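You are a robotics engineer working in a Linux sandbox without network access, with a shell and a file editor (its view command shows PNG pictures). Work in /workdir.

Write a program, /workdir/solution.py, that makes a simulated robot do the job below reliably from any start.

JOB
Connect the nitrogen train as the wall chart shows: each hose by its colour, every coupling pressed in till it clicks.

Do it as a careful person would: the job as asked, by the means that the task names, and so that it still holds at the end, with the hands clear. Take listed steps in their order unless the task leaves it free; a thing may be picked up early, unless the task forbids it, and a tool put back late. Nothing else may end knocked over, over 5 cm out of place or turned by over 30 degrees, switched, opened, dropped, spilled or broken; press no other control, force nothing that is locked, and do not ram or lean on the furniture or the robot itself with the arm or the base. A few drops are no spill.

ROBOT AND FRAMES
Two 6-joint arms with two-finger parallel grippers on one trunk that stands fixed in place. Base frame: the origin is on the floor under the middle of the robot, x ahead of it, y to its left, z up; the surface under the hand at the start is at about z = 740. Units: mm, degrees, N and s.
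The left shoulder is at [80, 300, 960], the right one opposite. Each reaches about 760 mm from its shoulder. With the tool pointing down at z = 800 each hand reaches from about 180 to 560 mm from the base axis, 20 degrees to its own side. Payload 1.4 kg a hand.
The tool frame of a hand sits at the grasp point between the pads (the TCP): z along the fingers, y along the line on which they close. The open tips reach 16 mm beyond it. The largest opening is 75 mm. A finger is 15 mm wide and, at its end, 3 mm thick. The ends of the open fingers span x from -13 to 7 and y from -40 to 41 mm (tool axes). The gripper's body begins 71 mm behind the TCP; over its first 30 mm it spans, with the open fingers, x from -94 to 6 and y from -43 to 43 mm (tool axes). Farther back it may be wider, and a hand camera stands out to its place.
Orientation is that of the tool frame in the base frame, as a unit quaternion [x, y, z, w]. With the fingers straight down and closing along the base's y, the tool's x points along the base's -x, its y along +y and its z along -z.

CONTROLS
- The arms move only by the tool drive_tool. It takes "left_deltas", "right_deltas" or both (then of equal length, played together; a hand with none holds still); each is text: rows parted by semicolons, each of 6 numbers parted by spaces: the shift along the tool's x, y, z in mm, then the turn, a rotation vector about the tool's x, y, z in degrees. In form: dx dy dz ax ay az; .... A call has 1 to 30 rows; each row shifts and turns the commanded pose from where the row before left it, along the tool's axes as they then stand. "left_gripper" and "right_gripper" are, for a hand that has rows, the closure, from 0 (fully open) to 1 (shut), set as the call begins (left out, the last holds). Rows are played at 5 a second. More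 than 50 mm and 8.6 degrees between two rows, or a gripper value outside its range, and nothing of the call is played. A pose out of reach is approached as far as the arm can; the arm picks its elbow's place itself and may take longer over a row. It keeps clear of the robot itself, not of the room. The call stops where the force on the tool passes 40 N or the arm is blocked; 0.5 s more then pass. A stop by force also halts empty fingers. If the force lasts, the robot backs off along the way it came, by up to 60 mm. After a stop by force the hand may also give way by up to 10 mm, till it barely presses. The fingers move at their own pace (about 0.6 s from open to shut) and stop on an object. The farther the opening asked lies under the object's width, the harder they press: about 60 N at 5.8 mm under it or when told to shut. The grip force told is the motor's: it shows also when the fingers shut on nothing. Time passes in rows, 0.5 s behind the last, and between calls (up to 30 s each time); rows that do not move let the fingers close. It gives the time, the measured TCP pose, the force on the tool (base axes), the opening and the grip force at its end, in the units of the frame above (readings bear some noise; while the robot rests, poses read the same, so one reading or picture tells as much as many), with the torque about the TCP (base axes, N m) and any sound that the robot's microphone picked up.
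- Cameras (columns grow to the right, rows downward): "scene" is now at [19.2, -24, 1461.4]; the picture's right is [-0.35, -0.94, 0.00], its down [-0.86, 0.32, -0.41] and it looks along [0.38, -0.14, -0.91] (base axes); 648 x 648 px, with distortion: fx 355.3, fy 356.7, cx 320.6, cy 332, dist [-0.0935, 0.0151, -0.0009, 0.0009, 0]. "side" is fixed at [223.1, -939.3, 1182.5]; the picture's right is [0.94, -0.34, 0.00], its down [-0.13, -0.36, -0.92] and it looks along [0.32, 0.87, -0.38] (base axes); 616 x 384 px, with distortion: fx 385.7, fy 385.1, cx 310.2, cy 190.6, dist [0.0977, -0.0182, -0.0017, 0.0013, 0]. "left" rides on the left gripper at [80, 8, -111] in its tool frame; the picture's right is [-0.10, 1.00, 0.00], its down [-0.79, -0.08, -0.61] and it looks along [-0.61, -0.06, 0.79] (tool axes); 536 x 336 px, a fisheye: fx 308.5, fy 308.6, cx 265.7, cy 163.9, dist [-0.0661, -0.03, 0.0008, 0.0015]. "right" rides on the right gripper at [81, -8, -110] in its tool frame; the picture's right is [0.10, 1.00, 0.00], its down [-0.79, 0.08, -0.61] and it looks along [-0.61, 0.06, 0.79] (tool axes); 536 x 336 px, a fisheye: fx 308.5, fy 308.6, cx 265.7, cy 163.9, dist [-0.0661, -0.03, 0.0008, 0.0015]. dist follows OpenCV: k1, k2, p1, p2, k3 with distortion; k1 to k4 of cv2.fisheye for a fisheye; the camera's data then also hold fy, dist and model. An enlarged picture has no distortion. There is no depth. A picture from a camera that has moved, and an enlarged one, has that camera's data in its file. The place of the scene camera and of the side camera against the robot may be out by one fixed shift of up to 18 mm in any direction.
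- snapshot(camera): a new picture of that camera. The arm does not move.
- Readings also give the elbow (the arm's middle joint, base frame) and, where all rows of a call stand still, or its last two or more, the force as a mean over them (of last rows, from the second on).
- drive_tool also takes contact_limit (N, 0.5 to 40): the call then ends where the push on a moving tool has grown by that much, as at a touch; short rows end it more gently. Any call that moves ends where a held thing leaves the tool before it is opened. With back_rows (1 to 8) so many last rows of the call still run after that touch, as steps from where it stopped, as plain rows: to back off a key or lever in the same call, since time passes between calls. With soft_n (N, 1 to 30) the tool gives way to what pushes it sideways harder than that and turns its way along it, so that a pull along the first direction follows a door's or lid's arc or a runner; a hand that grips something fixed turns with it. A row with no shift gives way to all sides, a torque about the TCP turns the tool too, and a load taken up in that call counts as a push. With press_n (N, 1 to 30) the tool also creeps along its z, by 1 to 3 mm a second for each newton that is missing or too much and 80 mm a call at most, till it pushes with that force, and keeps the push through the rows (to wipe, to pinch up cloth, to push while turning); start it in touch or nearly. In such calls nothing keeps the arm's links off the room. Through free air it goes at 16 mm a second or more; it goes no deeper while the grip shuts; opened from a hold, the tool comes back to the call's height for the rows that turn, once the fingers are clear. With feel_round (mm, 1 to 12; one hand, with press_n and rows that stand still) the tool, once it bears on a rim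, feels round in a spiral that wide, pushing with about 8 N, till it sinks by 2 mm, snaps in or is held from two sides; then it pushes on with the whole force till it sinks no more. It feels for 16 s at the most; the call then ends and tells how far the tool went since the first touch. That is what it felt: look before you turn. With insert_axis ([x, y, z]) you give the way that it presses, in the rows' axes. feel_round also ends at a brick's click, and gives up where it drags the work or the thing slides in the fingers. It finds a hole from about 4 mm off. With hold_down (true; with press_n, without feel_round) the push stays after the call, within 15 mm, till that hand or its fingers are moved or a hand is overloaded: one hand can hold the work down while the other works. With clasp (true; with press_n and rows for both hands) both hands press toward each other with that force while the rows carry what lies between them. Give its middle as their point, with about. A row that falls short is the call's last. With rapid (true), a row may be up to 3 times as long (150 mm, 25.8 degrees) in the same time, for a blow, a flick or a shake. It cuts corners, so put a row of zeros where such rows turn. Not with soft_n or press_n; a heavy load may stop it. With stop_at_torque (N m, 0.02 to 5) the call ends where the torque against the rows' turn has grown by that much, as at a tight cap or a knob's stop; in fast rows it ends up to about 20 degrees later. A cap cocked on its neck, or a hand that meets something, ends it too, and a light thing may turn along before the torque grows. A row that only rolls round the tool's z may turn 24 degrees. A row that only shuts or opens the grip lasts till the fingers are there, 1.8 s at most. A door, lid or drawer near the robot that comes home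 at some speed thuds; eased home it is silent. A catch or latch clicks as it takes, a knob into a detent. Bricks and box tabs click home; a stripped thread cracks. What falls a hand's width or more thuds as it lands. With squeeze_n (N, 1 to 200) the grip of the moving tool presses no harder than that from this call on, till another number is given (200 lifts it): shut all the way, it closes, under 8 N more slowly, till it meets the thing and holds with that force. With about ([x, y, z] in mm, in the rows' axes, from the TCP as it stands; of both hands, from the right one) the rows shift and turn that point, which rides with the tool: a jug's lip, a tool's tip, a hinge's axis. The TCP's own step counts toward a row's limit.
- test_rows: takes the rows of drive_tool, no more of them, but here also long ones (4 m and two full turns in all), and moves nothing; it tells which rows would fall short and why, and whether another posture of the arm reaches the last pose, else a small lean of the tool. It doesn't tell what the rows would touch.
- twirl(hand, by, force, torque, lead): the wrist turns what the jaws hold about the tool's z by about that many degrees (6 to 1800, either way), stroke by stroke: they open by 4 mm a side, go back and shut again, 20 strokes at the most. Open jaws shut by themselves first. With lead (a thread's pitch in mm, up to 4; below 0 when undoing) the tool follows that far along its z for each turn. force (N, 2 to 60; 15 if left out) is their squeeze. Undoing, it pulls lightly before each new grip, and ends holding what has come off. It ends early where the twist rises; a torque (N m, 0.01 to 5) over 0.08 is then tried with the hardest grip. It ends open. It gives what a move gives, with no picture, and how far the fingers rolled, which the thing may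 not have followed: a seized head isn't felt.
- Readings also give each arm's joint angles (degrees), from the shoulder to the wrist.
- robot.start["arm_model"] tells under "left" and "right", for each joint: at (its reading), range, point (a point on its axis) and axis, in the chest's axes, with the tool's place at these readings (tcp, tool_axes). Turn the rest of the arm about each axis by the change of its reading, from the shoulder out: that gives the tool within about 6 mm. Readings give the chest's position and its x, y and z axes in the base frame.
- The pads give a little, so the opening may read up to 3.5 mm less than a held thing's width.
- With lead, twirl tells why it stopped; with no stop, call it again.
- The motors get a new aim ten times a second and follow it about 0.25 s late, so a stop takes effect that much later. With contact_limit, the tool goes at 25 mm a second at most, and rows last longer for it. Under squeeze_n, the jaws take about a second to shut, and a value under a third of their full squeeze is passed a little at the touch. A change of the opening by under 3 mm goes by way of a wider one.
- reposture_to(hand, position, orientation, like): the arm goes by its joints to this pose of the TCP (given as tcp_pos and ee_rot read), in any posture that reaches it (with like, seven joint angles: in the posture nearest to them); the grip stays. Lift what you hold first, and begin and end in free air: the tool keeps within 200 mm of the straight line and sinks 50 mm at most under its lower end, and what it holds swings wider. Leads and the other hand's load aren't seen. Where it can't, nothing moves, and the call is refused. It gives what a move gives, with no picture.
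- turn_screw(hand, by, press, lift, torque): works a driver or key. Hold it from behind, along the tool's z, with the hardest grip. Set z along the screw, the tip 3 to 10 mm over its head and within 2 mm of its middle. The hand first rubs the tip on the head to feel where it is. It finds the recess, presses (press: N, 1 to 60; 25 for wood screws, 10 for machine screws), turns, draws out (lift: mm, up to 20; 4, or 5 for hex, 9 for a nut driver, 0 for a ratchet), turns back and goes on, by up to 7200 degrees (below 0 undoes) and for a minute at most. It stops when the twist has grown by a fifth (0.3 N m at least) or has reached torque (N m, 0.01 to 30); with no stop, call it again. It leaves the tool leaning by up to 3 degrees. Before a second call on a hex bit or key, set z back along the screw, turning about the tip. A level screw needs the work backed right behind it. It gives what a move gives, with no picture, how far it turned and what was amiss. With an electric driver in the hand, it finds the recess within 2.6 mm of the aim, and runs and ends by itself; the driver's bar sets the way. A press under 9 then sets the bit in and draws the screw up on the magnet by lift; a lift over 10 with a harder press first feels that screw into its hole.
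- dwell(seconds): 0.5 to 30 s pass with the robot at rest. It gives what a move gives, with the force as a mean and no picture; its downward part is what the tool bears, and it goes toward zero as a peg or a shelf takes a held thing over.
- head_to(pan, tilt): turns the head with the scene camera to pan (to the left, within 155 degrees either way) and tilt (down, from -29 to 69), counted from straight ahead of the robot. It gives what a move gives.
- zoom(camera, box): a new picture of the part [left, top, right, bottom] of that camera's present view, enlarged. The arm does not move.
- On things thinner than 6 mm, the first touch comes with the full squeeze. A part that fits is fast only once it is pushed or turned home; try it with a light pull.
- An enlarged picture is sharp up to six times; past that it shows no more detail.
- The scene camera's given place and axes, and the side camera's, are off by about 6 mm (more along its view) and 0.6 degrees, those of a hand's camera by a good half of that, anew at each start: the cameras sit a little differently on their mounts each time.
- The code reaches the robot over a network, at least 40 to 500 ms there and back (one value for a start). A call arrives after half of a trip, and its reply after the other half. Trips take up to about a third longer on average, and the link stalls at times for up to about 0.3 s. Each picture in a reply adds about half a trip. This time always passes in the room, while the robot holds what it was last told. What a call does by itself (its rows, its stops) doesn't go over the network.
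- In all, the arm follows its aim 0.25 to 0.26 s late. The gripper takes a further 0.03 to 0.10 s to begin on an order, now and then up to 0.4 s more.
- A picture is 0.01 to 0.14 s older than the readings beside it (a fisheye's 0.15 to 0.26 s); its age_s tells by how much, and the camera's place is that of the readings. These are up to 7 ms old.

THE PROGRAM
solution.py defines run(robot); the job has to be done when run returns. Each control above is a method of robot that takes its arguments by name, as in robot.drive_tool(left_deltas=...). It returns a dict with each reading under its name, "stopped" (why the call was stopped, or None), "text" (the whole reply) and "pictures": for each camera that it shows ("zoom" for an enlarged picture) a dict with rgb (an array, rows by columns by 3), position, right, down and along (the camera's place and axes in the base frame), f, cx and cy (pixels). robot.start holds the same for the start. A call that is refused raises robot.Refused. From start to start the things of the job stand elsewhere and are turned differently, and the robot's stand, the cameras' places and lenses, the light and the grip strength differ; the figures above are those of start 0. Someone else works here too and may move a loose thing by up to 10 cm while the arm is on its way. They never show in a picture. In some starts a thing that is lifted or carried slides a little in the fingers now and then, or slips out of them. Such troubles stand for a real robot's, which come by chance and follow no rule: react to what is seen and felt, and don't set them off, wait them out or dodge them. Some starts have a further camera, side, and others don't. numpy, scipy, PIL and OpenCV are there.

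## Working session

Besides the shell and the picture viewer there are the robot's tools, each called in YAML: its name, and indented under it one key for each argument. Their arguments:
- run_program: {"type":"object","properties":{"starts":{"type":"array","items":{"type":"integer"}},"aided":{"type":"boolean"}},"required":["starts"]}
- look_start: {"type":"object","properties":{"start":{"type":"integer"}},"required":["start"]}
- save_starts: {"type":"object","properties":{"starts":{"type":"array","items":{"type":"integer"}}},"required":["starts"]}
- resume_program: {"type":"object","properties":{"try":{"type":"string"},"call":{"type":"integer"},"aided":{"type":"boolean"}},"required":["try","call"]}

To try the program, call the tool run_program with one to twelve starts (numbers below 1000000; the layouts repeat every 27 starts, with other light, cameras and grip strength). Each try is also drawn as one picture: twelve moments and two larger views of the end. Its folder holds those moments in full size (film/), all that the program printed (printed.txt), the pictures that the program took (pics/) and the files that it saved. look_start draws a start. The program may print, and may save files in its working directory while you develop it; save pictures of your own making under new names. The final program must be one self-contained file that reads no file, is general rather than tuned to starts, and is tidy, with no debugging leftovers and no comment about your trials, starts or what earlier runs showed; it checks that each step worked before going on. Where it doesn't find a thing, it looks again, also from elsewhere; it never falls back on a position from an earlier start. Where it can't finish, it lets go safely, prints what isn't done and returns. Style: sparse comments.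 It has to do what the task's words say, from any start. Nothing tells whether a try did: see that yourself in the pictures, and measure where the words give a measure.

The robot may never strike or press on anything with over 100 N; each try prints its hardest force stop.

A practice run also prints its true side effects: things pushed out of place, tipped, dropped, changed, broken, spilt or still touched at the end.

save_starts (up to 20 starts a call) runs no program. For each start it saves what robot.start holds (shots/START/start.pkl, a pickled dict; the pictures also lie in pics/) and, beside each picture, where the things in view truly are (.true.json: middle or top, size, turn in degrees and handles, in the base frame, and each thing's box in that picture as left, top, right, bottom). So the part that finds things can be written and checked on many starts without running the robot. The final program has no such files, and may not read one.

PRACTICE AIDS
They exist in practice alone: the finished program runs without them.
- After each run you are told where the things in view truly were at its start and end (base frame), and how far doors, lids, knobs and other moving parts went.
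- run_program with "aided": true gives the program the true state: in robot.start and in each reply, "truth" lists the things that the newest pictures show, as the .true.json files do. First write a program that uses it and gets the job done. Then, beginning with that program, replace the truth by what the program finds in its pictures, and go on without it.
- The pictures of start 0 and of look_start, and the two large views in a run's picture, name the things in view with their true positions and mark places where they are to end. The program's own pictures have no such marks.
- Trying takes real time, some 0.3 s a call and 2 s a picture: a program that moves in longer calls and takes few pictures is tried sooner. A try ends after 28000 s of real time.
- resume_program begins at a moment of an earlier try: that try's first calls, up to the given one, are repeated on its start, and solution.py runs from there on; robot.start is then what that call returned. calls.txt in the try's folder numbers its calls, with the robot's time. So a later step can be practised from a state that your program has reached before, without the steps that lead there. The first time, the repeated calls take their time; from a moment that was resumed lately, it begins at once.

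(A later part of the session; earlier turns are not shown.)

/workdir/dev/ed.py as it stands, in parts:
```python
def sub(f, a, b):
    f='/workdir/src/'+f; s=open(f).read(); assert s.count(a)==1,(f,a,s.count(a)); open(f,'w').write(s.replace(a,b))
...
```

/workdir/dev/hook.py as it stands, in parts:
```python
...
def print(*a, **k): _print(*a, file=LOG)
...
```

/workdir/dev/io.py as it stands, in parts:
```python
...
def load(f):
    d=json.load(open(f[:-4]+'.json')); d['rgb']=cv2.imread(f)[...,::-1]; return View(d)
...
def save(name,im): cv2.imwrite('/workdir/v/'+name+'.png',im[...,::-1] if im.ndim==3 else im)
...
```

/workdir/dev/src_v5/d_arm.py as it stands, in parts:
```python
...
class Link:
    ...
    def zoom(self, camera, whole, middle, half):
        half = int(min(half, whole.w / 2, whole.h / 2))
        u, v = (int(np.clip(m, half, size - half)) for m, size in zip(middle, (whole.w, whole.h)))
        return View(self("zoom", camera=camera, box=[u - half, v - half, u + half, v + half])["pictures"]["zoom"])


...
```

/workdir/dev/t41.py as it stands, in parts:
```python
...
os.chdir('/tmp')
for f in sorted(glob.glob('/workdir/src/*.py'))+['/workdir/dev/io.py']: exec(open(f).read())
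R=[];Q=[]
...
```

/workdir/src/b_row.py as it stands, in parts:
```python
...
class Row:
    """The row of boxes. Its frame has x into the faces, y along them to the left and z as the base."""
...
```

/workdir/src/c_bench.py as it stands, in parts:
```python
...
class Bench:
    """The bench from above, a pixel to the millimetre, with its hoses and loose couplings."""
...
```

```bash
cd /workdir && cat runs/043_start1005/printed.txt; head -20 runs/043_start1005/calls.txt; echo ----; cat runs/045_start1005/printed.txt | cut -c1-600; echo; cat runs/043_start1002/printed.txt; cat dev/hook.py; cat build.sh
```

```text
the left arm: out of reach
Not done: no hose is connected.
1 0.9 s drive_tool
2 1.8 s drive_tool
3 4.3 s drive_tool
4 5.3 s reposture_to
----
-12.469 33.467 1.858 0.467 -0.760 -5.913; -10.642 34.051 1.883 0.309 -0.816 -5.915; -8.788 34.547 1.896 0.146 -0.858 -5.916; -6.910 34.954 1.899 -0.020 -0.887 -5.915; -5.014 35.272 1.890 -0.188 -0.902 -5.911; -3.102 35.499 1.869 -0.357 -0.903 -5.906; -1.181 35.634 1.837 -0.526 -0.891 -5.899; 0.745 35.678 1.793 -0.694 -0.864 -5.890
left hand would fall short: row 1, 2, 3, 4, 5, 6, 7, 8 (row 1: joint 4 at its end (1 is at the shoulder); short by 36.0 mm and 6.0 degrees; another posture of the arm reaches the last pose)
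time: 1.0
left_tcp_pos: [262.0, 201.0, 1034.1]
left_ee_rot: [0.002, 1.0, 0.004, -0.015]
left_force: [0.9, 0.5, -0.1]
left_wrist_torque: [-0.01, 0.0, 0.01]
left_gripper_width: 74.9
left_gripper_force: 0.0
left_joint angles: [21.8, 1.0, 0.0, 91.5, 89.1, 89.7, 21.5]
left_elbow: [83.0, 290.9, 1224.0]
left hand out of reach, approached as far as the arm can: row 1 (row 1: joint 4 at its end (1 is at the shoulder); short by 37.0 mm and 6.0 degrees)
right_tcp_pos: [399.7, -304.1, 884.5]
right_ee_rot: [-0.001, 1.0, -0.005, 0.007]
right_force: [1.2, -0.3, -0.1]
right_wrist_torque: [0.02, 0.02, 0.04]
right_gripper_width: 74.9
right_gripper_force: 0.0
right_joint angles: [-0.4, 26.6, 0.0, 93.4, 59.2, 90.6, -0.5]
right_elbow: [197.9, -301.1, 1196.1]
left joints allow a turn about the tool's z of: [0.0, 0.0]
chest position: [0.1, 0.1, 960.0]
chest axes: [[1.0, 0.0, 0.0], [0.0, 1.0, 0.0], [0.0, 0.0, 1.0]]
head pan, tilt: [9.8, 62.8]
0 0 -20 0 0 0 left hand would fall short: row 1 (row 1: joint 4 at its end (1 is at the shoulder); short by 20.0 mm and 0.0 degrees; no clear posture reaches the last pose from here; it does with the tool turned by [0.0, -15.0, 0.0] degrees about the base axes)
-20 0 0 0 0 0 left hand would fall short: row 1 (row 1: joint 4 at its end (1 is at the shoulder); short by 20.0 mm and 0.0 degrees; no clear posture reaches the last pose from here; it does with the tool turned by [-15.0, 0.0, 0.0] degrees about the base axes)
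0 20 0 0 0 0 left hand would fall short: row 1 (row 1: joint 4 at its end (1 is at the shoulder); short by 20.0 mm and 0.0 degrees; no clear posture reaches the last pose from here; it does with the tool turned by [-15.0, 0.0, 0.0] degrees about the base axes)
0 0 0 0 0 5 left hand would fall short: row 1 (row 1: joint 4 at its end (1 is at the shoulder); short by 0.0 mm and 5.0 degrees; no clear posture reaches the last pose from here; it does with the tool turned by [-15.0, 1.0, 0.0] degrees about the base axes)
time: 3.5
left_tcp_pos: [214.6, 461.2, 1018.1]
left_ee_rot: [-0.403, 0.914, 0.019, 0.036]
left_force: [0.1, -1.3, -1.4]
left_wrist_torque: [-0.03, 0.01, 0.03]
left_gripper_width: 74.9
left_gripper_force: 0.2
left_joint angles: [-46.2, -4.7, 0.0, 99.7, 80.3, 90.4, 1.4]
left_elbow: [58.9, 298.9, 1222.9]
right_tcp_pos: [399.7, -304.1, 884.5]
right_ee_rot: [-0.001, 1.0, -0.005, 0.007]
right_force: [0.3, 0.0, -0.2]
right_wrist_torque: [-0.04, -0.01, -0.01]
right_gripper_width: 74.9
right_gripper_force: 0.0
right_joint angles: [-0.4, 26.6, 0.0, 93.4, 59.2, 90.6, -0.5]
right_elbow: [197.9, -301.1, 1196.1]
chest position: [0.1, 0.1, 960.0]
chest axes: [[1.0, 0.0001, 0.0], [-0.0001, 1.0, 0.0], [0.0, 

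the right arm: stopped in row 1 (right hand): the force on the tool passed its limit at 40 N (the readings are from after the stop); the commanded pose is now the measured one; trying again
the fingers did not get down beside the yellow coupling; trying again
the fingers did not get down beside the yellow coupling; trying again
the fingers did not get down beside the yellow coupling; trying again
the fingers did not get down beside the yellow coupling; trying again
the fingers missed the yellow coupling; trying again
the right arm: out of reach; trying again
the hose is caught; trying again
the fingers missed the yellow coupling; trying again
the fingers did not get down beside the yellow coupling; trying again
the fingers missed the yellow coupling; trying again
the yellow coupling did not click; trying again
the fingers missed the yellow coupling; trying again
the fingers missed the yellow coupling; trying again
the fingers did not get down beside the yellow coupling; trying again
Done: every coupling has clicked into the port that the chart names.


# ---- dev logging ----
import pickle, time, os, sys
np.set_printoptions(precision=1, suppress=True, linewidth=200)
DEV = dict(truth=[], n=0, shots=[], job=None, off=np.zeros(3), benches=[], notes=[])
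def _true(colour, near):
    c = [t for t in DEV['truth'] if t['name'] == colour + ' coupling']
    if not c: return None
    t = min(c, key=lambda t: np.linalg.norm(np.array(t['centre']) + DEV['off'] - near))
    return np.r_[np.array(t['centre']) + DEV['off'], wrap(t['yaw'] + 90), t['tilt'] - 90]
LOG = open('log.txt', 'w', buffering=1)
_print = print
def print(*a, **k): _print(*a, file=LOG)
def _say(*a): print('[%d %.0fs]' % (DEV['n'], DEV['job'].link.now['time']), *a)
def _wrap(cls, name, after=None, before=None):
    f = getattr(cls, name)
    def g(self, *a, **k):
        if before: before(self, *a, **k)
        n = DEV['n']; r = f(self, *a, **k); DEV['calls'] = DEV['n'] - n
        if after: after(self, r, *a, **k)
        return r
    setattr(cls, name, g)
def _call(self, r, name, **k):
    DEV['n'] += 1
    if r.get('truth'): DEV['truth'] = r['truth']
    if r.get('stopped') or 'out of reach' in r['text'] and name != 'test_rows' or r.get('heard') not in (None, '', 'snap'):
        _say('  !', r.get('heard'), r.get('stopped'), [v for k, v in r.items() if 'out of reach' in k])
def _state(self, *a, **k):
    j = DEV['job']
    hands = [{a: (list(b) if isinstance(b, list) else b) for a, b in h.__dict__.items() if a not in ('link', 'row', 'whole')} for h in j.hands]
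    g = DEV.get('g')
    DEV.setdefault('states', {})[DEV['n']] = dict(hands=hands, row=j.row and dict(j.row.__dict__), off=DEV['off'],
        job={a: (b.copy() if hasattr(b, 'copy') else b) for a, b in j.__dict__.items() if a not in ('link', 'hands', 'row', 'whole', 'tried', 'doubted')},
        whole=getattr(j, 'whole', None) and j.whole.__dict__,
        g=g and dict(g.__dict__, hand=g.hand.side, coupling=dict(g.coupling.__dict__)))
def _make(cls, d):
    o = cls.__new__(cls); o.__dict__.update(d); return o
def restore(robot, run, n):
    st = pickle.load(open('/workdir/shots/%d/start.pkl' % (int(run.split('start')[1]) % 27), 'rb'))
    S = pickle.load(open('/workdir/runs/%s/states.pkl' % run, 'rb'))[n]
    now = robot.start; job = DEV['job'] = Job(type('R', (), dict(start=st, Refused=KeyError))); job.link.robot, job.link.now = robot, now
    job.__dict__.update(S['job']); job.row = _make(Row, S['row']); job.whole = _make(View, S['whole']); DEV['n'] = n; DEV['off'] = S['off']; DEV['benches'].append(0)
    DEV['truth'] = now.get('truth', [])
    for h, d in zip(job.hands, S['hands']): h.__dict__.update(d); h.row = job.row
    if S['g']: DEV['g'] = _make(Grasp, dict(S['g'], hand=job.hands[S['g']['hand'] == 'right'], coupling=_make(Coupling, S['g']['coupling'])))
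    return job
_wrap(Link, '__call__', _call, _state)
def _rowxy(row, c): x, y, _ = apply(inv(row.T), c.place); return -x, y, wrap(c.heading - row.yaw)
def draw(p, g=None, route=()):
    im = p.bench.image.copy(); px = lambda P: np.int32(16 * p.bench.pixels(P))
    for h in p.hoses.values():
        for q in px(h.line)[::2]: cv2.circle(im, tuple(map(int, q)), 12, (255, 255, 255), -1, cv2.LINE_AA, 4)
    if g:
        P = flat(np.array([g.frame[:3, 3]] + [T[:3, 3] for T in route]))
        cv2.polylines(im, [px(P)], False, (255, 0, 255), 1, cv2.LINE_AA, 4); cv2.circle(im, tuple(map(int, px(P)[0])), 160, (255, 0, 255), 1, cv2.LINE_AA, 4)
        if len(route): cv2.polylines(im, [px(flat(apply(route[-1], [[-18, 0, 0], [30, 0, 0]])))], False, (0, 255, 255), 2, cv2.LINE_AA, 4)
        if g.sweep is not None: cv2.polylines(im, [px(flat(apply(g.frame, [[0, 0, 0], [g.sweep.real, g.sweep.imag, 0]])))], False, (255, 128, 0), 2, cv2.LINE_AA, 4)
    return im
def _bench(g=None, route=()):
    im = draw(DEV['p'], g, route); cv2.putText(im, str(len(DEV['benches'])), (130, 325), 0, 0.9, (255, 255, 0), 2)
    cv2.imwrite('bench%02d.jpg' % len(DEV['benches']), im[..., ::-1])
def _survey(self, p, *a):
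    ends = [c for h in p.hoses.values() for c in h.ends]; loose = [c for c in ends if c.port is None]
    if not DEV['benches'] and DEV['truth']:
        for _ in range(2):
            DEV['off'][:2] += np.median([(c.place + 6 * c.T[:3, 0] - _true(c.colour, c.place)[:3])[:2] for c in loose], 0)
    DEV['benches'].append(0); DEV['p'] = p; _bench()
    _say('SURVEY', len(DEV['benches']), ' '.join('%s(%.0f,%.0f,%.0f%s)' % (c.colour[:3], *_rowxy(self.row, c), '|%.2f' % c.score if c.score < 0.8 else '') for c in loose),
         ' '.join('%d:%.1f' % (c.port, self.row.depth(c.T)) + ('|%.2f' % c.score if c.score < 0.75 else '') for c in ends if c.port is not None),
         'MISSING %s' % (set(self.wanted) - set(p.hoses)) if len(p.hoses) < 5 else '')
_wrap(Job, 'survey', _survey)
def _c(z): return 'None' if z is None else '(%.0f,%.0f)' % (z.real, z.imag)
def _g(g): return '%s %s(%.0f,%.0f,%.0f) st%.0f tilt%.0f turn%.0f open%.0f cost%.0f sweep %s retreat %s' % (g.hand.side, g.coupling.colour, *_rowxy(g.hand.row, g.coupling), g.station, g.tilt, g.turn, g.opening, g.cost, _c(g.sweep), _c(g.retreat))
def _perform(self, g, action, *a):
    route = next((x for x in a if isinstance(x, list)), ()); DEV['g'] = g; _bench(g, route); DEV['pull'] = []; DEV['pr'] = []
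    name = 'LAY' if action.__name__ == 'lay' else 'PLUG' if a else 'PRESS'; DEV['notes'].append(name)
    _say(name, _g(g), *[x for x in a if not isinstance(x, list)], 'route', len(route))
_wrap(Job, 'perform', before=_perform)
def _inhand(hand):
    g = DEV['g']; B = hand.tool() @ g.held(); t = _true(g.coupling.colour, B[:3, 3])
    if t is None: return ''
    return 'true-nom', inv(B)[:3, :3] @ (t[:3] - apply(B, [6, 0, 0])), 'yaw %.0f pitch %.0f' % (wrap(t[3] - np.degrees(np.arctan2(B[1, 0], B[0, 0]))), -t[4] - np.degrees(np.arcsin(B[2, 0])))
def _settle(self, miss, T, tol, point=(0, 0, 0), **k):
    DEV['miss'] = miss
    if np.any(np.abs(miss) > 2 * np.array(tol)): _say('   settle', DEV['calls'], miss, 'load', self.load)
_wrap(Arm, 'settle', _settle)
_wrap(Arm, 'grip', lambda self, w, o, **k: o == 0 and _say('   grip', w, 'miss', DEV['miss'], *_inhand(self)))
_wrap(Arm, 'weigh', lambda self, r: DEV.setdefault('pull', []).append(self.pull))
_haul = Arm.haul
def haul(self, *a):
    DEV['pull'] = []
    try: _haul(self, *a)
    finally: _say('   haul', np.array(DEV['pull']), *_inhand(self))
Arm.haul = haul
def _press(self, r, *stages):
    DEV['pr'].append('%.0fN:%.1f' % (max(F for T, F in stages), r))
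_wrap(Insertion, 'push', _press)
def _probe(self, r):
    tried = r[0]
    _say('   probe', self.port, '%.1f,%.1f -> %.1f,%.1f' % (self.offset.real, self.offset.imag, tried.real, tried.imag), ' '.join(DEV['pr']), 'pull %.1f' % DEV['p0'], *DEV['h0'], 'SNAP' * self.hand.link.heard('snap')); DEV['pr'] = []
def _p0(self): DEV['p0'] = self.hand.pull; DEV['h0'] = _inhand(self.hand)
_wrap(Insertion, 'probe', _probe, _p0)
_wrap(Job, 'press_in', lambda self, r, g: _say('   pressed', ' '.join(DEV['pr']), self.link.sounds))
def _seen(self, c, view, eye):
    d = gap(np.eye(4), inv(self.T) @ c.T)[[0, 1, 2, 5]]
    if c.score < 0.75 or np.any(np.abs(d) > [4, 2.5, 4, 6]): _say('   seen %.2f' % c.score, d)
_wrap(Coupling, 'seen_in', _seen)
_wrap(Hand, 'calibrate', lambda self, ok, shots: _say('calib', self.side, ok, len(shots), [len(s[0]) for s in self.sightings], self.errors))
_wrap(Hand, 'locate', lambda self, v: np.abs(self.local).max() > 2.5 and _say('   locate', len(self.sightings[-1][0]), self.local))
def finish(job, t):
    sys.stdout.flush(); pickle.dump(DEV['states'], open('states.pkl', 'wb'))
    for f in (_say, _print): f('clicked', len(job.clicked), 'setbacks', {k: v for k, v in job.setbacks.items() if v}, 'steps', len(DEV['notes']), 'real', round(time.time() - t))
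_run = run
_wrap(Job, '__init__', lambda self, r, *a: DEV.update(job=self))
def run(robot):
    t = time.time()
    try: _run(robot)
    finally: finish(DEV['job'], t)
def _depths(self, p):
    if not self.undone() and DEV['truth']:
        T = [t for t in DEV['truth'] if 'coupling' in t['name']]
        _say('TRUE', ' '.join('%.0f' % t['centre'][0] for t in sorted(T, key=lambda t: -t['centre'][1])))
_wrap(Job, 'survey', _depths)
#!/bin/sh
cd /workdir; cat src/*.py > solution.py; [ "$1" = dev ] && cat dev/hook.py >> solution.py; python3 -m pyflakes solution.py 2>/dev/null; python3 -c "import ast;ast.parse(open('/workdir/solution.py').read())"
```

```bash
cd /workdir && ls runs/043_start1002 runs/043_start1002/film; ls runs/043_start1002/pics | wc -l; ls runs/043_start1002/pics | head -100 | tr '\n' ' '; wc -l runs/043_start1002/calls.txt; cat sheet.py; cat dev/t22.py; cat dev/io.py
```

```text
runs/043_start1002:
calls.txt
film
film.png
pics
printed.txt
solution.py

runs/043_start1002/film:
00_0s.png
01_46s.png
02_85s.png
03_138s.png
04_223s.png
05_310s.png
06_478s.png
07_622s.png
08_766s.png
09_945s.png
10_1112s.png
11_1364s.png
500
000_left.json 000_left.png 000_right.json 000_right.png 000_scene.json 000_scene.png 000_side.json 000_side.png 007_scene.json 007_scene.png 008_zoom.json 008_zoom.png 009_zoom.json 009_zoom.png 010_zoom.json 010_zoom.png 011_zoom.json 011_zoom.png 014_left.json 014_left.png 016_left.json 016_left.png 018_left.json 018_left.png 021_left.json 021_left.png 023_left.json 023_left.png 025_left.json 025_left.png 028_left.json 028_left.png 030_left.json 030_left.png 034_right.json 034_right.png 036_right.json 036_right.png 039_right.json 039_right.png 041_right.json 041_right.png 043_right.json 043_right.png 046_right.json 046_right.png 048_right.json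 048_right.png 051_right.json 051_right.png 053_zoom.json 053_zoom.png 054_zoom.json 054_zoom.png 056_zoom.json 056_zoom.png 059_right.json 059_right.png 060_zoom.json 060_zoom.png 074_zoom.json 074_zoom.png 075_zoom.json 075_zoom.png 076_zoom.json 076_zoom.png 079_right.json 079_right.png 080_zoom.json 080_zoom.png 093_right.json 093_right.png 1010_right.json 1010_right.png 1020_right.json 1020_right.png 1029_right.json 1029_right.png 1037_right.json 1037_right.png 1045_right.json 1045_right.png 1055_zoom.json 1055_zoom.png 1056_zoom.json 1056_zoom.png 1057_zoom.json 1057_zoom.png 107_zoom.json 107_zoom.png 108_zoom.json 108_zoom.png 109_zoom.json 109_zoom.png 112_right.json 112_right.png 113_zoom.json 113_zoom.png 122_right.json 122_right.png 995 runs/043_start1002/calls.txt
import sys,glob,cv2,numpy as np
run=sys.argv[1]; fs=sorted(glob.glob(f'/workdir/runs/{run}/bench*.jpg'))
if len(sys.argv)>2: fs=[f for f in fs if int(sys.argv[2])<=int(f[-6:-4])<=int(sys.argv[3])]
k=0.68 if len(fs)>6 else 1.0; n=3 if len(fs)>6 else 2
ims=[cv2.resize(cv2.imread(f)[:,110:-110],None,fx=k,fy=k,interpolation=cv2.INTER_AREA) for f in fs]; ims+=[ims[0]*0]*(-len(ims)%n)
cv2.imwrite('/workdir/v/s.png',np.vstack([np.hstack(ims[i:i+n]) for i in range(0,len(ims),n)]))
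# options per colour: t22.py RUN survey
import sys; A=sys.argv[1:]; sys.argv=sys.argv[:1]
exec(open('/workdir/dev/t18.py').read())
_say=lambda *a:None
job,p=rebuild(A[0],int(A[1])); p.dearest=400
print({k:round(v) for k,v in p.ranking().items()})
for c in p.open:
    if len(A)>2 and c not in A[2:]: continue
    for cost,plan in p.options(c):
        m=plan(); print(c,round(cost),plan.func.__name__,m and _g(m[0]), m and (np.round(apply(inv(job.row.T),m[1][:3,3])[:2]) if np.ndim(m[1]) else m[1]))
import json, glob, pickle, os, time
np.set_printoptions(precision=2,suppress=True,linewidth=200)
def load(f):
    d=json.load(open(f[:-4]+'.json')); d['rgb']=cv2.imread(f)[...,::-1]; return View(d)
def truth(s):
    t={}
    for cn in ('scene','left','right','side'):
        f=f'/workdir/shots/{s%27}/pics/000_{cn}.true.json'
        if os.path.exists(f):
            for x in json.load(open(f))['things']:
                if 'coupling' in x['name']: t[(x['name'].split()[0],)+tuple(x['centre'])]=x['yaw']+90
    return [(k[0],np.array(k[1:]),v) for k,v in t.items()]
def save(name,im): cv2.imwrite('/workdir/v/'+name+'.png',im[...,::-1] if im.ndim==3 else im)
SEEN=(0,1,2,3,4,5,6,7,8,10,11,12,13,14,16,17,18,19,20,21,22,23,25,26)
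def layout(s):
    d=sorted(glob.glob(f'/workdir/runs/013_start{s}')+glob.glob(f'/workdir/runs/02[23]_start{s}'))[-1]
    V=[load(f) for f in sorted(glob.glob(d+'/pics/*zoom.png'))]
    row=Row(V[:3])
    for v in V: v.T[2,3]+=row.eye_lift
    return row,V
```

View /workdir/runs/043_start1002/film.png

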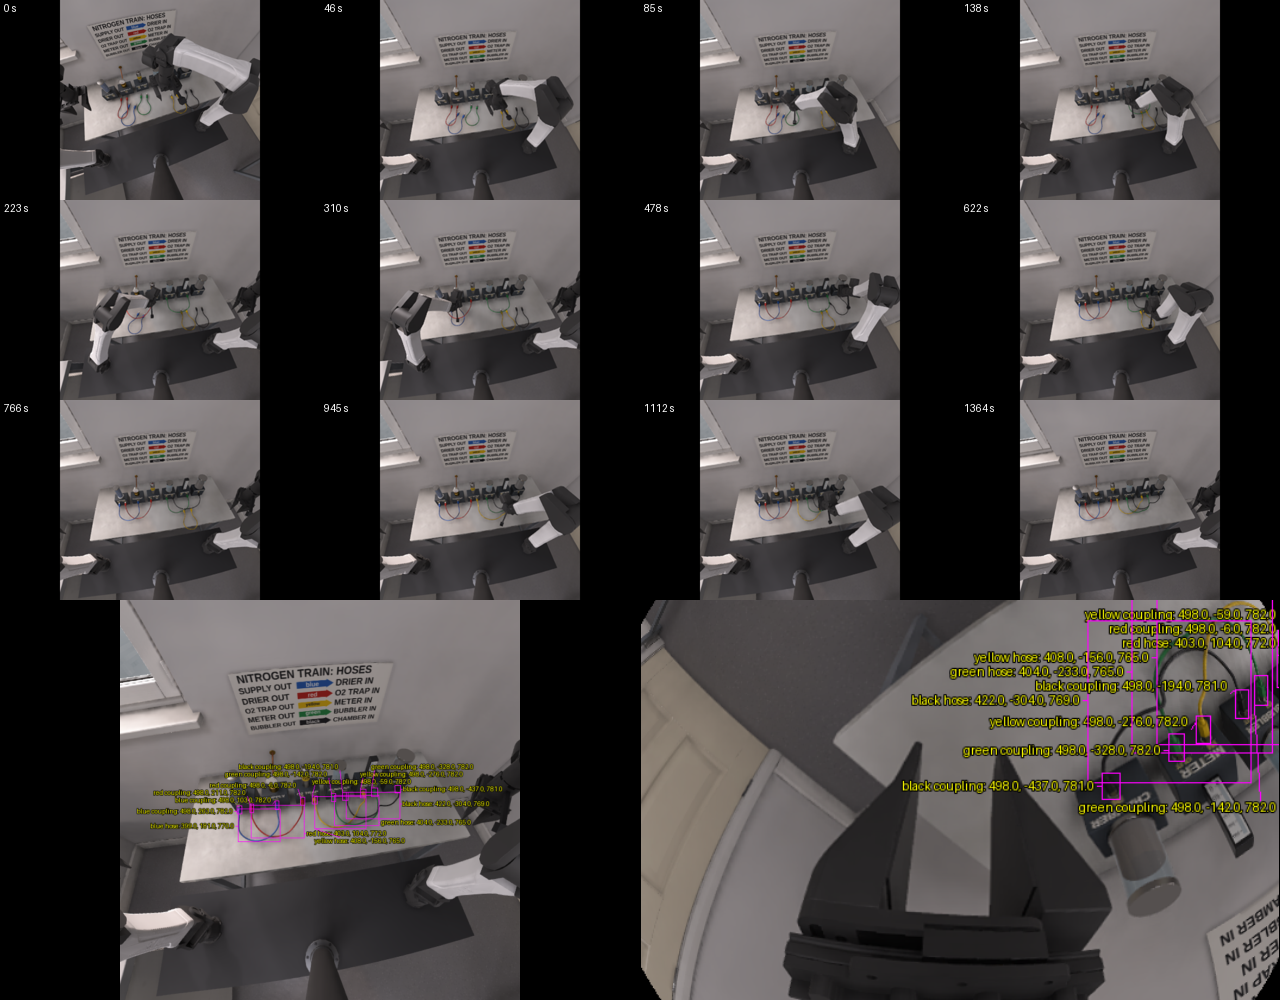

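```bash
cd /workdir && cat > dev/t42.py <<'E'
# t42.py RUN y : sheet of survey zooms (rectified) of a tidy run
import glob, sys, os
A=sys.argv[1:]; os.chdir('/tmp')
for f in sorted(glob.glob('/workdir/src/*.py'))+['/workdir/dev/io.py']: exec(open(f).read())
fs=sorted(glob.glob(f'/workdir/runs/{A[0]}/pics/*zoom.png'),key=lambda f:int(os.path.basename(f).split('_')[0]))
num=[int(os.path.basename(f).split('_')[0]) for f in fs]
V=[load(f) for f in fs]
row=Row(V[:3])
sc=[(n,v) for n,v in zip(num,V) if v.T[2,3]>1300][4:]
ims=[]
for i in range(0,len(sc)-2,3):
    vs=[v for n,v in sc[i:i+3]]
    for v in vs: v.T[2,3]+=row.eye_lift
    b=Bench(vs,row); im=b.image.copy()
    w=im.shape[1]; im=im[:,w//2-60:-60] if A[1]=='r' else im[:,60:w//2+60]
    im=np.ascontiguousarray(im); cv2.putText(im,'%d:%d'%(i//3+1,sc[i][0]),(10,325),0,0.9,(255,255,0),2); ims.append(im)
print(len(ims),ims[0].shape)
ims=ims[int(A[2])-1:int(A[3])]; n=4
ims=[cv2.resize(i,None,fx=0.8,fy=0.8,interpolation=cv2.INTER_AREA) for i in ims]; ims+=[ims[0]*0]*(-len(ims)%n)
save('s',np.vstack([np.hstack(ims[i:i+n]) for i in range(0,len(ims),n)]))
E
python3 dev/t42.py 043_start1002 r 1 20
```

```text
44 (340, 551, 3)
```

View /workdir/v/s.png

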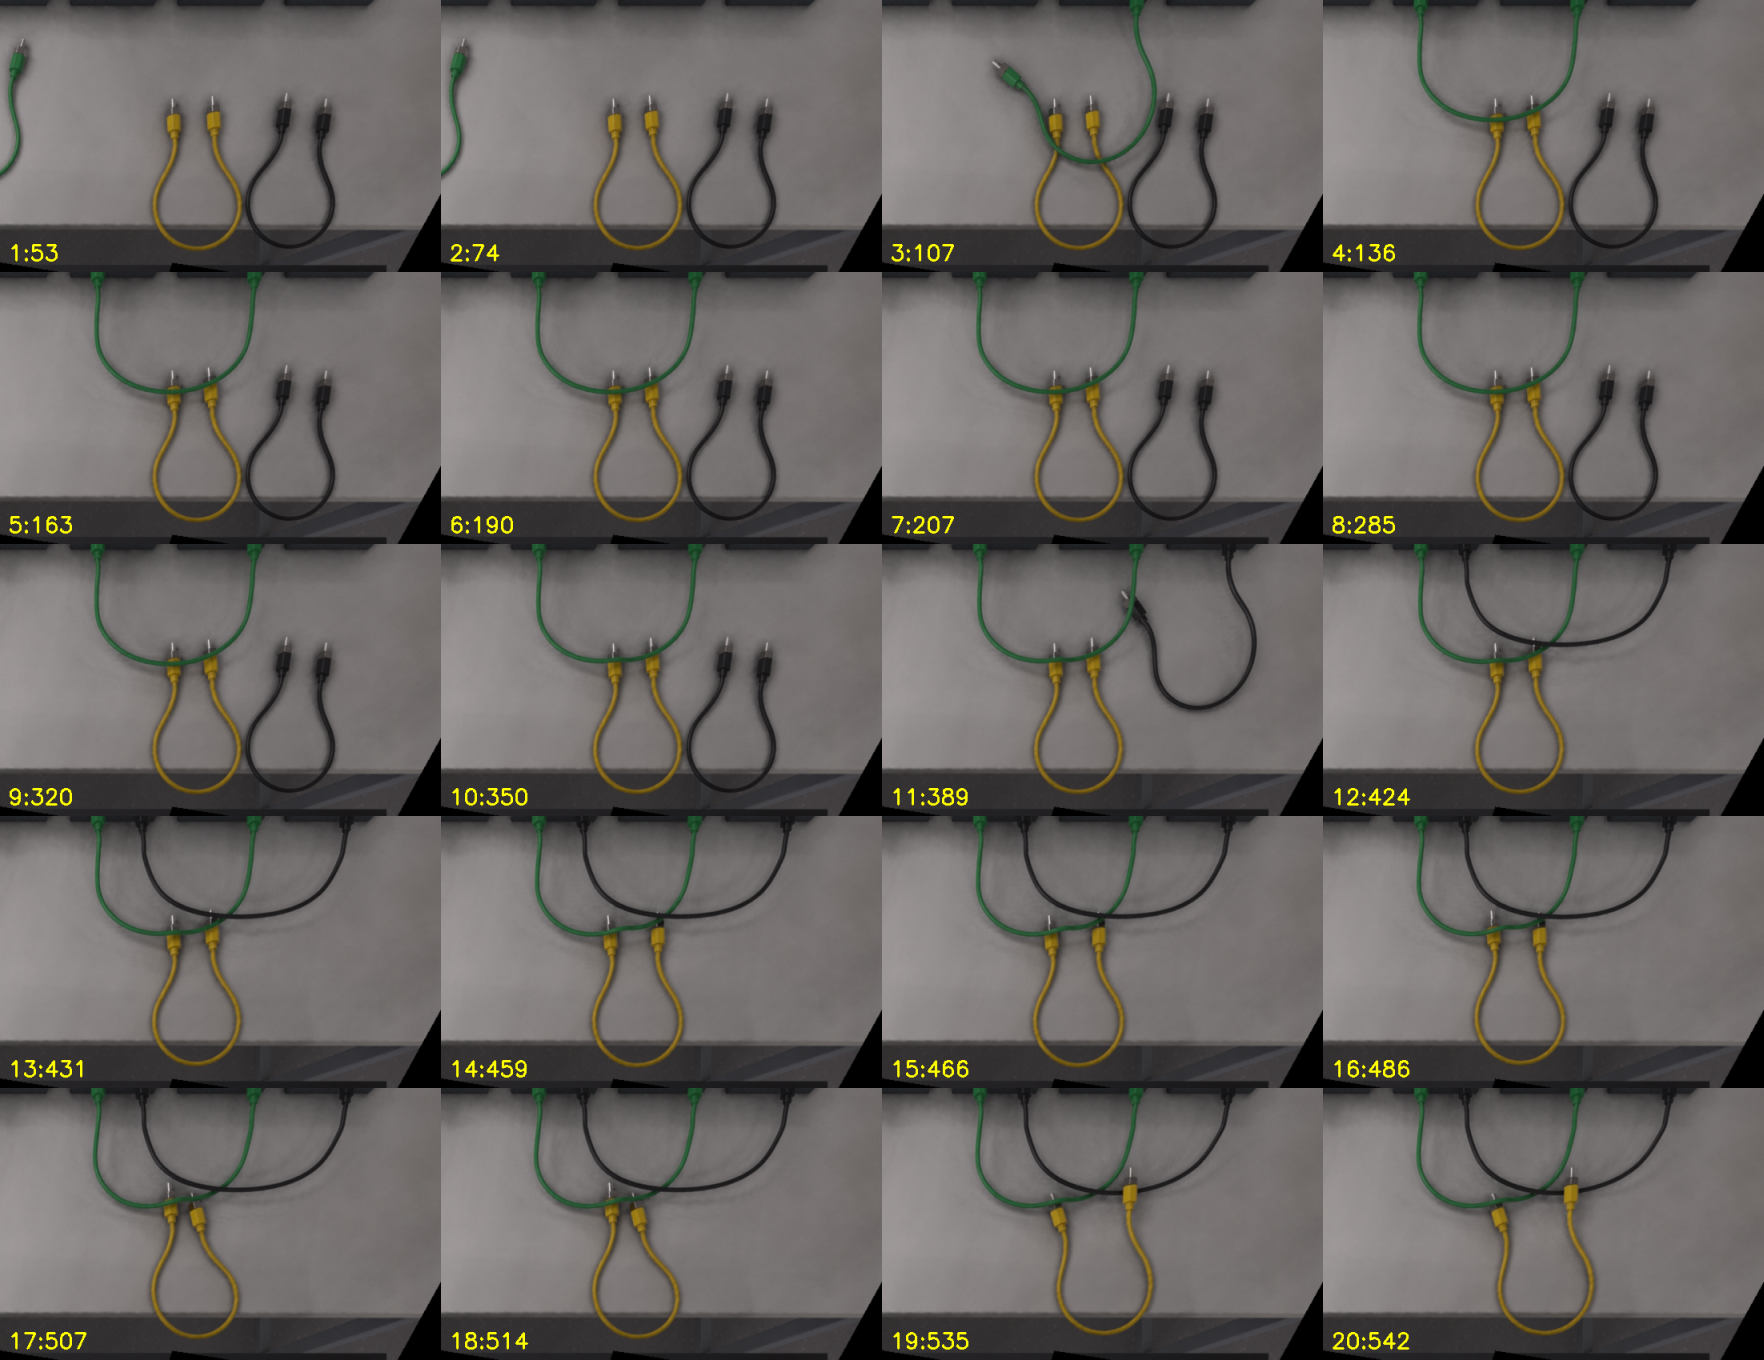

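```bash
cd /workdir && python3 dev/t42.py 043_start1002 r 21 44
```

```text
44 (340, 551, 3)
```

View /workdir/v/s.png

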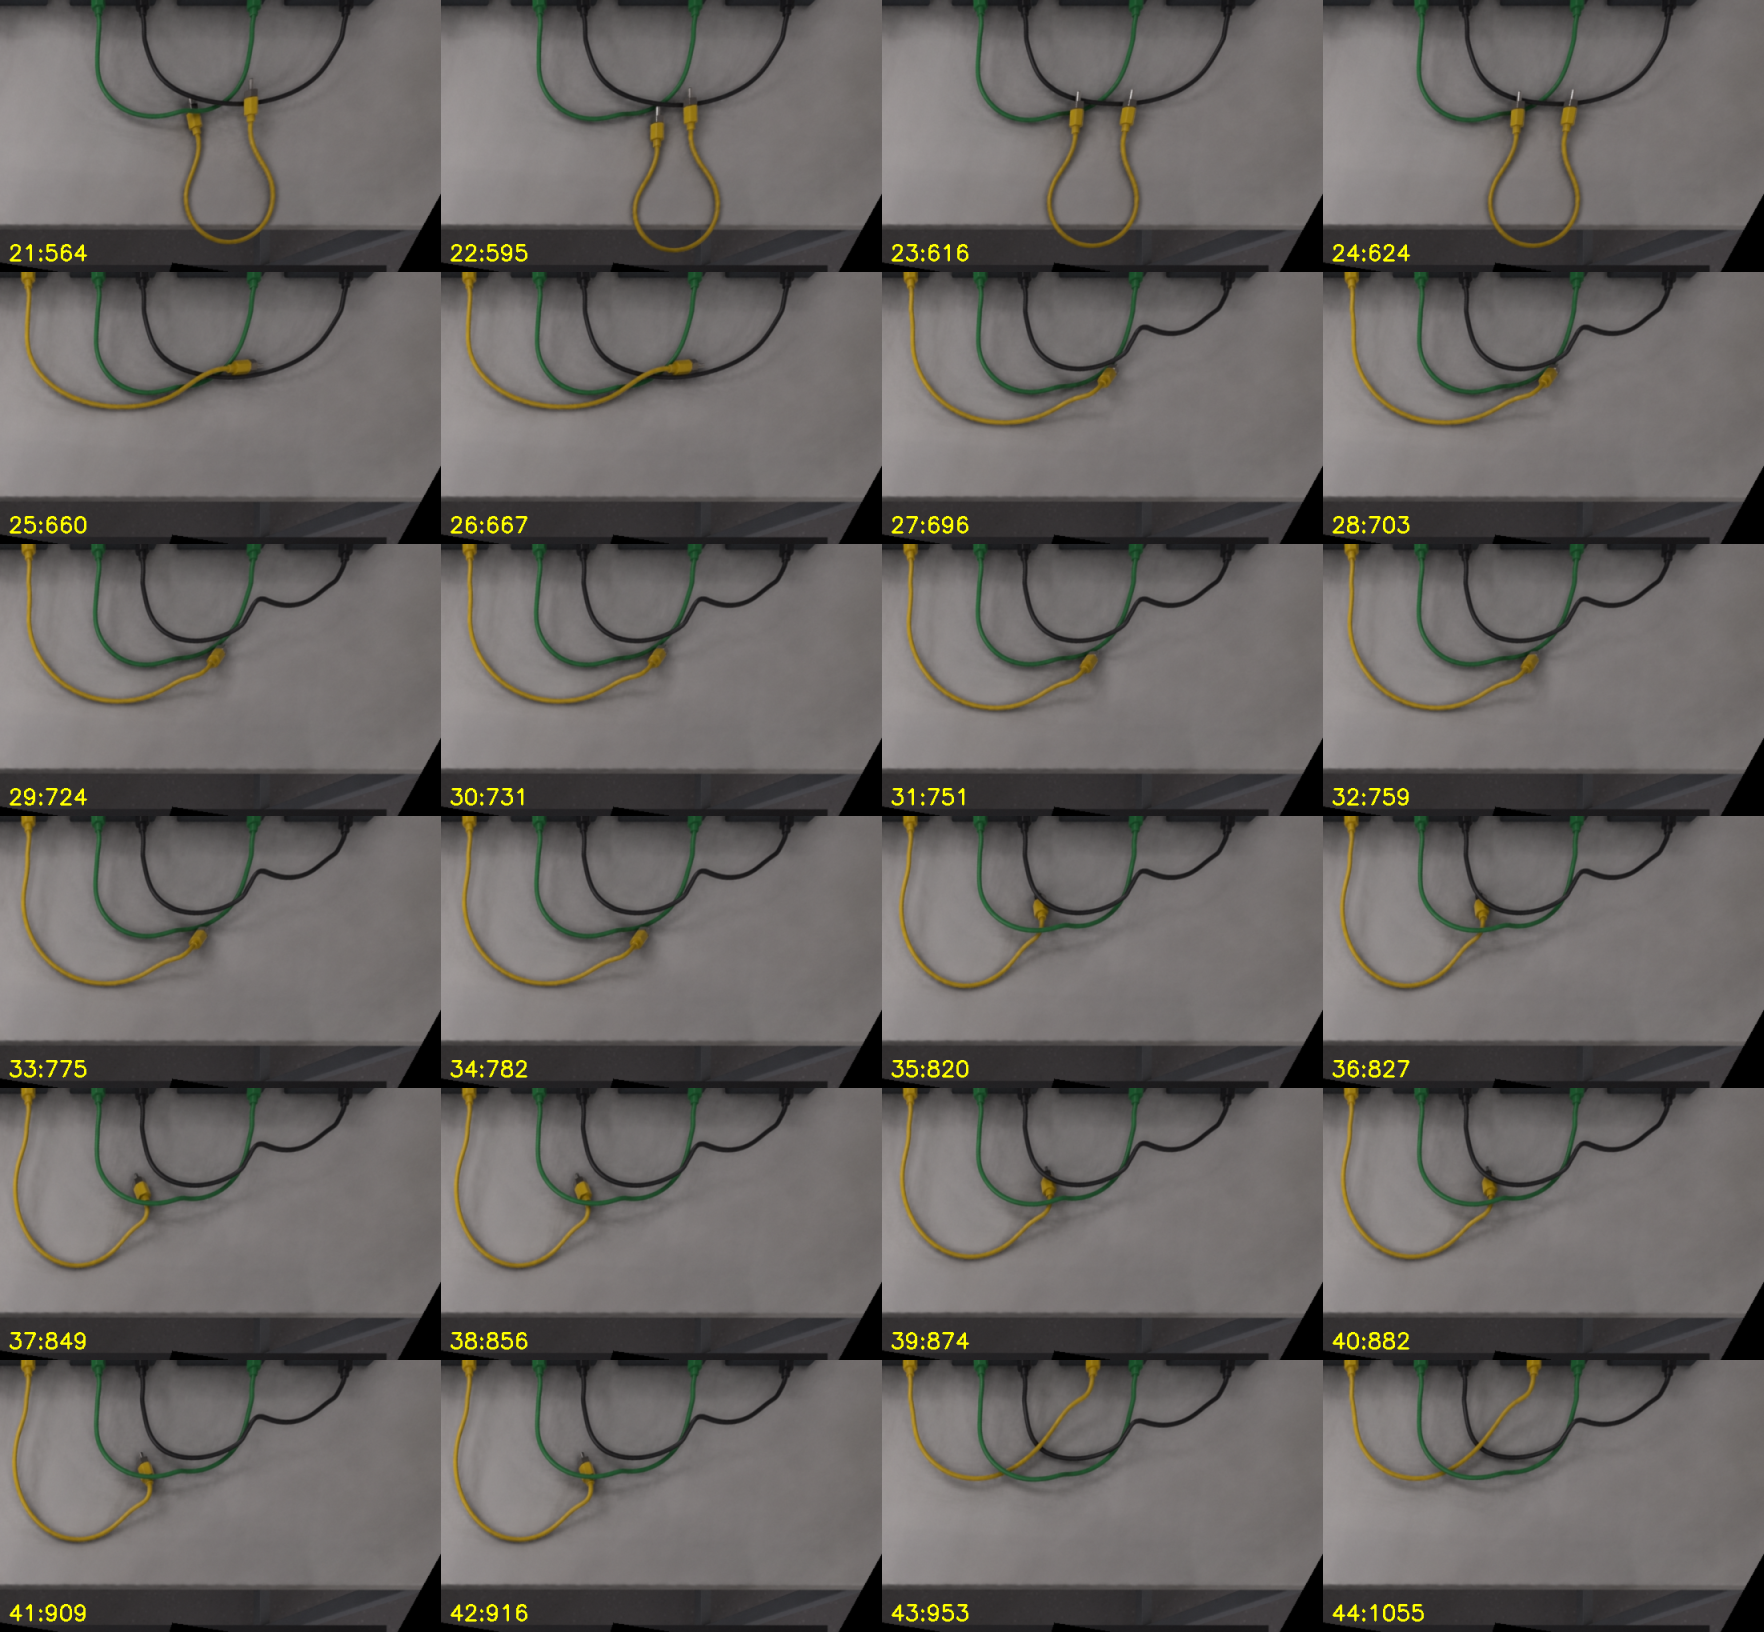

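```bash
cd /workdir && cat dev/ed.py && python3 - <<'E'
import glob,re,collections
S=collections.defaultdict(collections.Counter)
for f in sorted(glob.glob('runs/03[06789]_*/log.txt')+glob.glob('runs/04[01]_*/log.txt')):
    L=open(f).read().split('\n'); i=0
    while i<len(L):
        m=re.search(r'\] (PLUG|LAY) (\w+) (\w+)\((-?\d+),(-?\d+),(-?\d+)\) st(-?\d+) tilt(\d+) turn(-?\d+) open(\d+) cost(-?\d+) sweep (\S+) retreat (\S+)',L[i])
        if m:
            j=i+1; out='ok'; gr=False
            while j<len(L) and 'SURVEY' not in L[j]:
                if 'grip' in L[j]: gr=True
                if 'trying again' in L[j]: out=re.sub(r'blue|red|green|black|yellow|left|right','',L[j])[:32]
                j+=1
            if out=='ok' and not gr: out='relook'
            kind=(m[1],'hose' if int(m[7])<-20 else 'coup','sweep' if m[12]!='None' else 'plain')
            S[kind][out]+=1
            if m[12]!='None' and int(m[7])>-20:
                z=complex(*map(int,m[12].strip('()').split(','))); import cmath,math
                d=abs(math.degrees(cmath.phase(z))) if z else -1
                S[('dir','0' if d<0 else 'front' if d<46 else 'side' if d<134 else 'rear', 'far' if int(m[4])>115 else 'near')][out]+=1
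        i+=1
for k in sorted(S): print(k,dict(S[k]))
E
```

```text
def sub(f, a, b):
    f='/workdir/src/'+f; s=open(f).read(); assert s.count(a)==1,(f,a,s.count(a)); open(f,'w').write(s.replace(a,b))
def between(f, a, b, new):
    f='/workdir/src/'+f; s=open(f).read(); i=s.index(a); j=s.index(b,i) if b else len(s); open(f,'w').write(s[:i]+new+s[j:])
('LAY', 'coup', 'plain') {'ok': 104, 'relook': 3, 'the  arm: stopped in row 1 ( han': 1, 'the  arm: stopped in row 5 ( han': 1, 'the  arm: stopped in row 4 ( han': 1}
('LAY', 'coup', 'sweep') {'the fingers did not get down bes': 4, 'ok': 11, 'the  arm: stopped in row 1 ( han': 1, 'the fingers missed the  coupling': 1, 'the hose is caught; trying again': 1, 'the  arm: stopped in row 5 ( han': 1}
('LAY', 'hose', 'plain') {'ok': 64, 'relook': 8, 'the fingers missed the  coupling': 1, 'the  arm: out of reach; trying a': 1, 'the  arm: stopped in row 2 ( han': 1}
('LAY', 'hose', 'sweep') {'ok': 27, 'relook': 11, 'the fingers missed the  coupling': 20}
('PLUG', 'coup', 'plain') {'the  arm: stopped in row 1 ( han': 16, 'ok': 678, 'the  coupling did not click; try': 13, 'the  arm: stopped in row 4 ( han': 2, 'relook': 10, 'the  arm: stopped in row 3 ( han': 4, 'the fingers missed the  coupling': 1, 'the fingers did not get down bes': 1, 'the  arm: stopped in row 2 ( han': 3}
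('PLUG', 'coup', 'sweep') {'ok': 150, 'the fingers did not get down bes': 9, 'relook': 18, 'the fingers missed the  coupling': 7, 'the  arm: stopped in row 1 ( han': 1, 'the  coupling did not click; try': 9, 'the  arm: stopped in row 3 ( han': 3, 'the  arm: stopped in row 4 ( han': 1, 'the  arm: stopped in row 5 ( han': 1}
('dir', '0', 'far') {'ok': 17, 'the fingers did not get down bes': 3, 'the  arm: stopped in row 1 ( han': 1, 'the hose is caught; trying again': 1, 'the  arm: stopped in row 3 ( han': 1, 'the  arm: stopped in row 4 ( han': 1}
('dir', '0', 'near') {'ok': 90, 'relook': 10, 'the  coupling did not click; try': 5, 'the  arm: stopped in row 3 ( han': 1, 'the fingers did not get down bes': 2, 'the  arm: stopped in row 5 ( han': 1, 'the fingers missed the  coupling': 1}
('dir', 'front', 'far') {'the fingers did not get down bes': 3, 'the  arm: stopped in row 3 ( han': 1, 'ok': 2, 'the fingers missed the  coupling': 2, 'the  arm: stopped in row 5 ( han': 1}
('dir', 'front', 'near') {'the  coupling did not click; try': 1, 'ok': 1}
('dir', 'rear', 'far') {'ok': 7, 'the  arm: stopped in row 1 ( han': 1, 'relook': 1}
('dir', 'rear', 'near') {'the fingers did not get down bes': 3, 'ok': 35, 'relook': 3, 'the  coupling did not click; try': 2, 'the fingers missed the  coupling': 1}
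('dir', 'side', 'near') {'relook': 4, 'ok': 9, 'the fingers missed the  coupling': 4, 'the  coupling did not click; try': 1, 'the fingers did not get down bes': 2}
```

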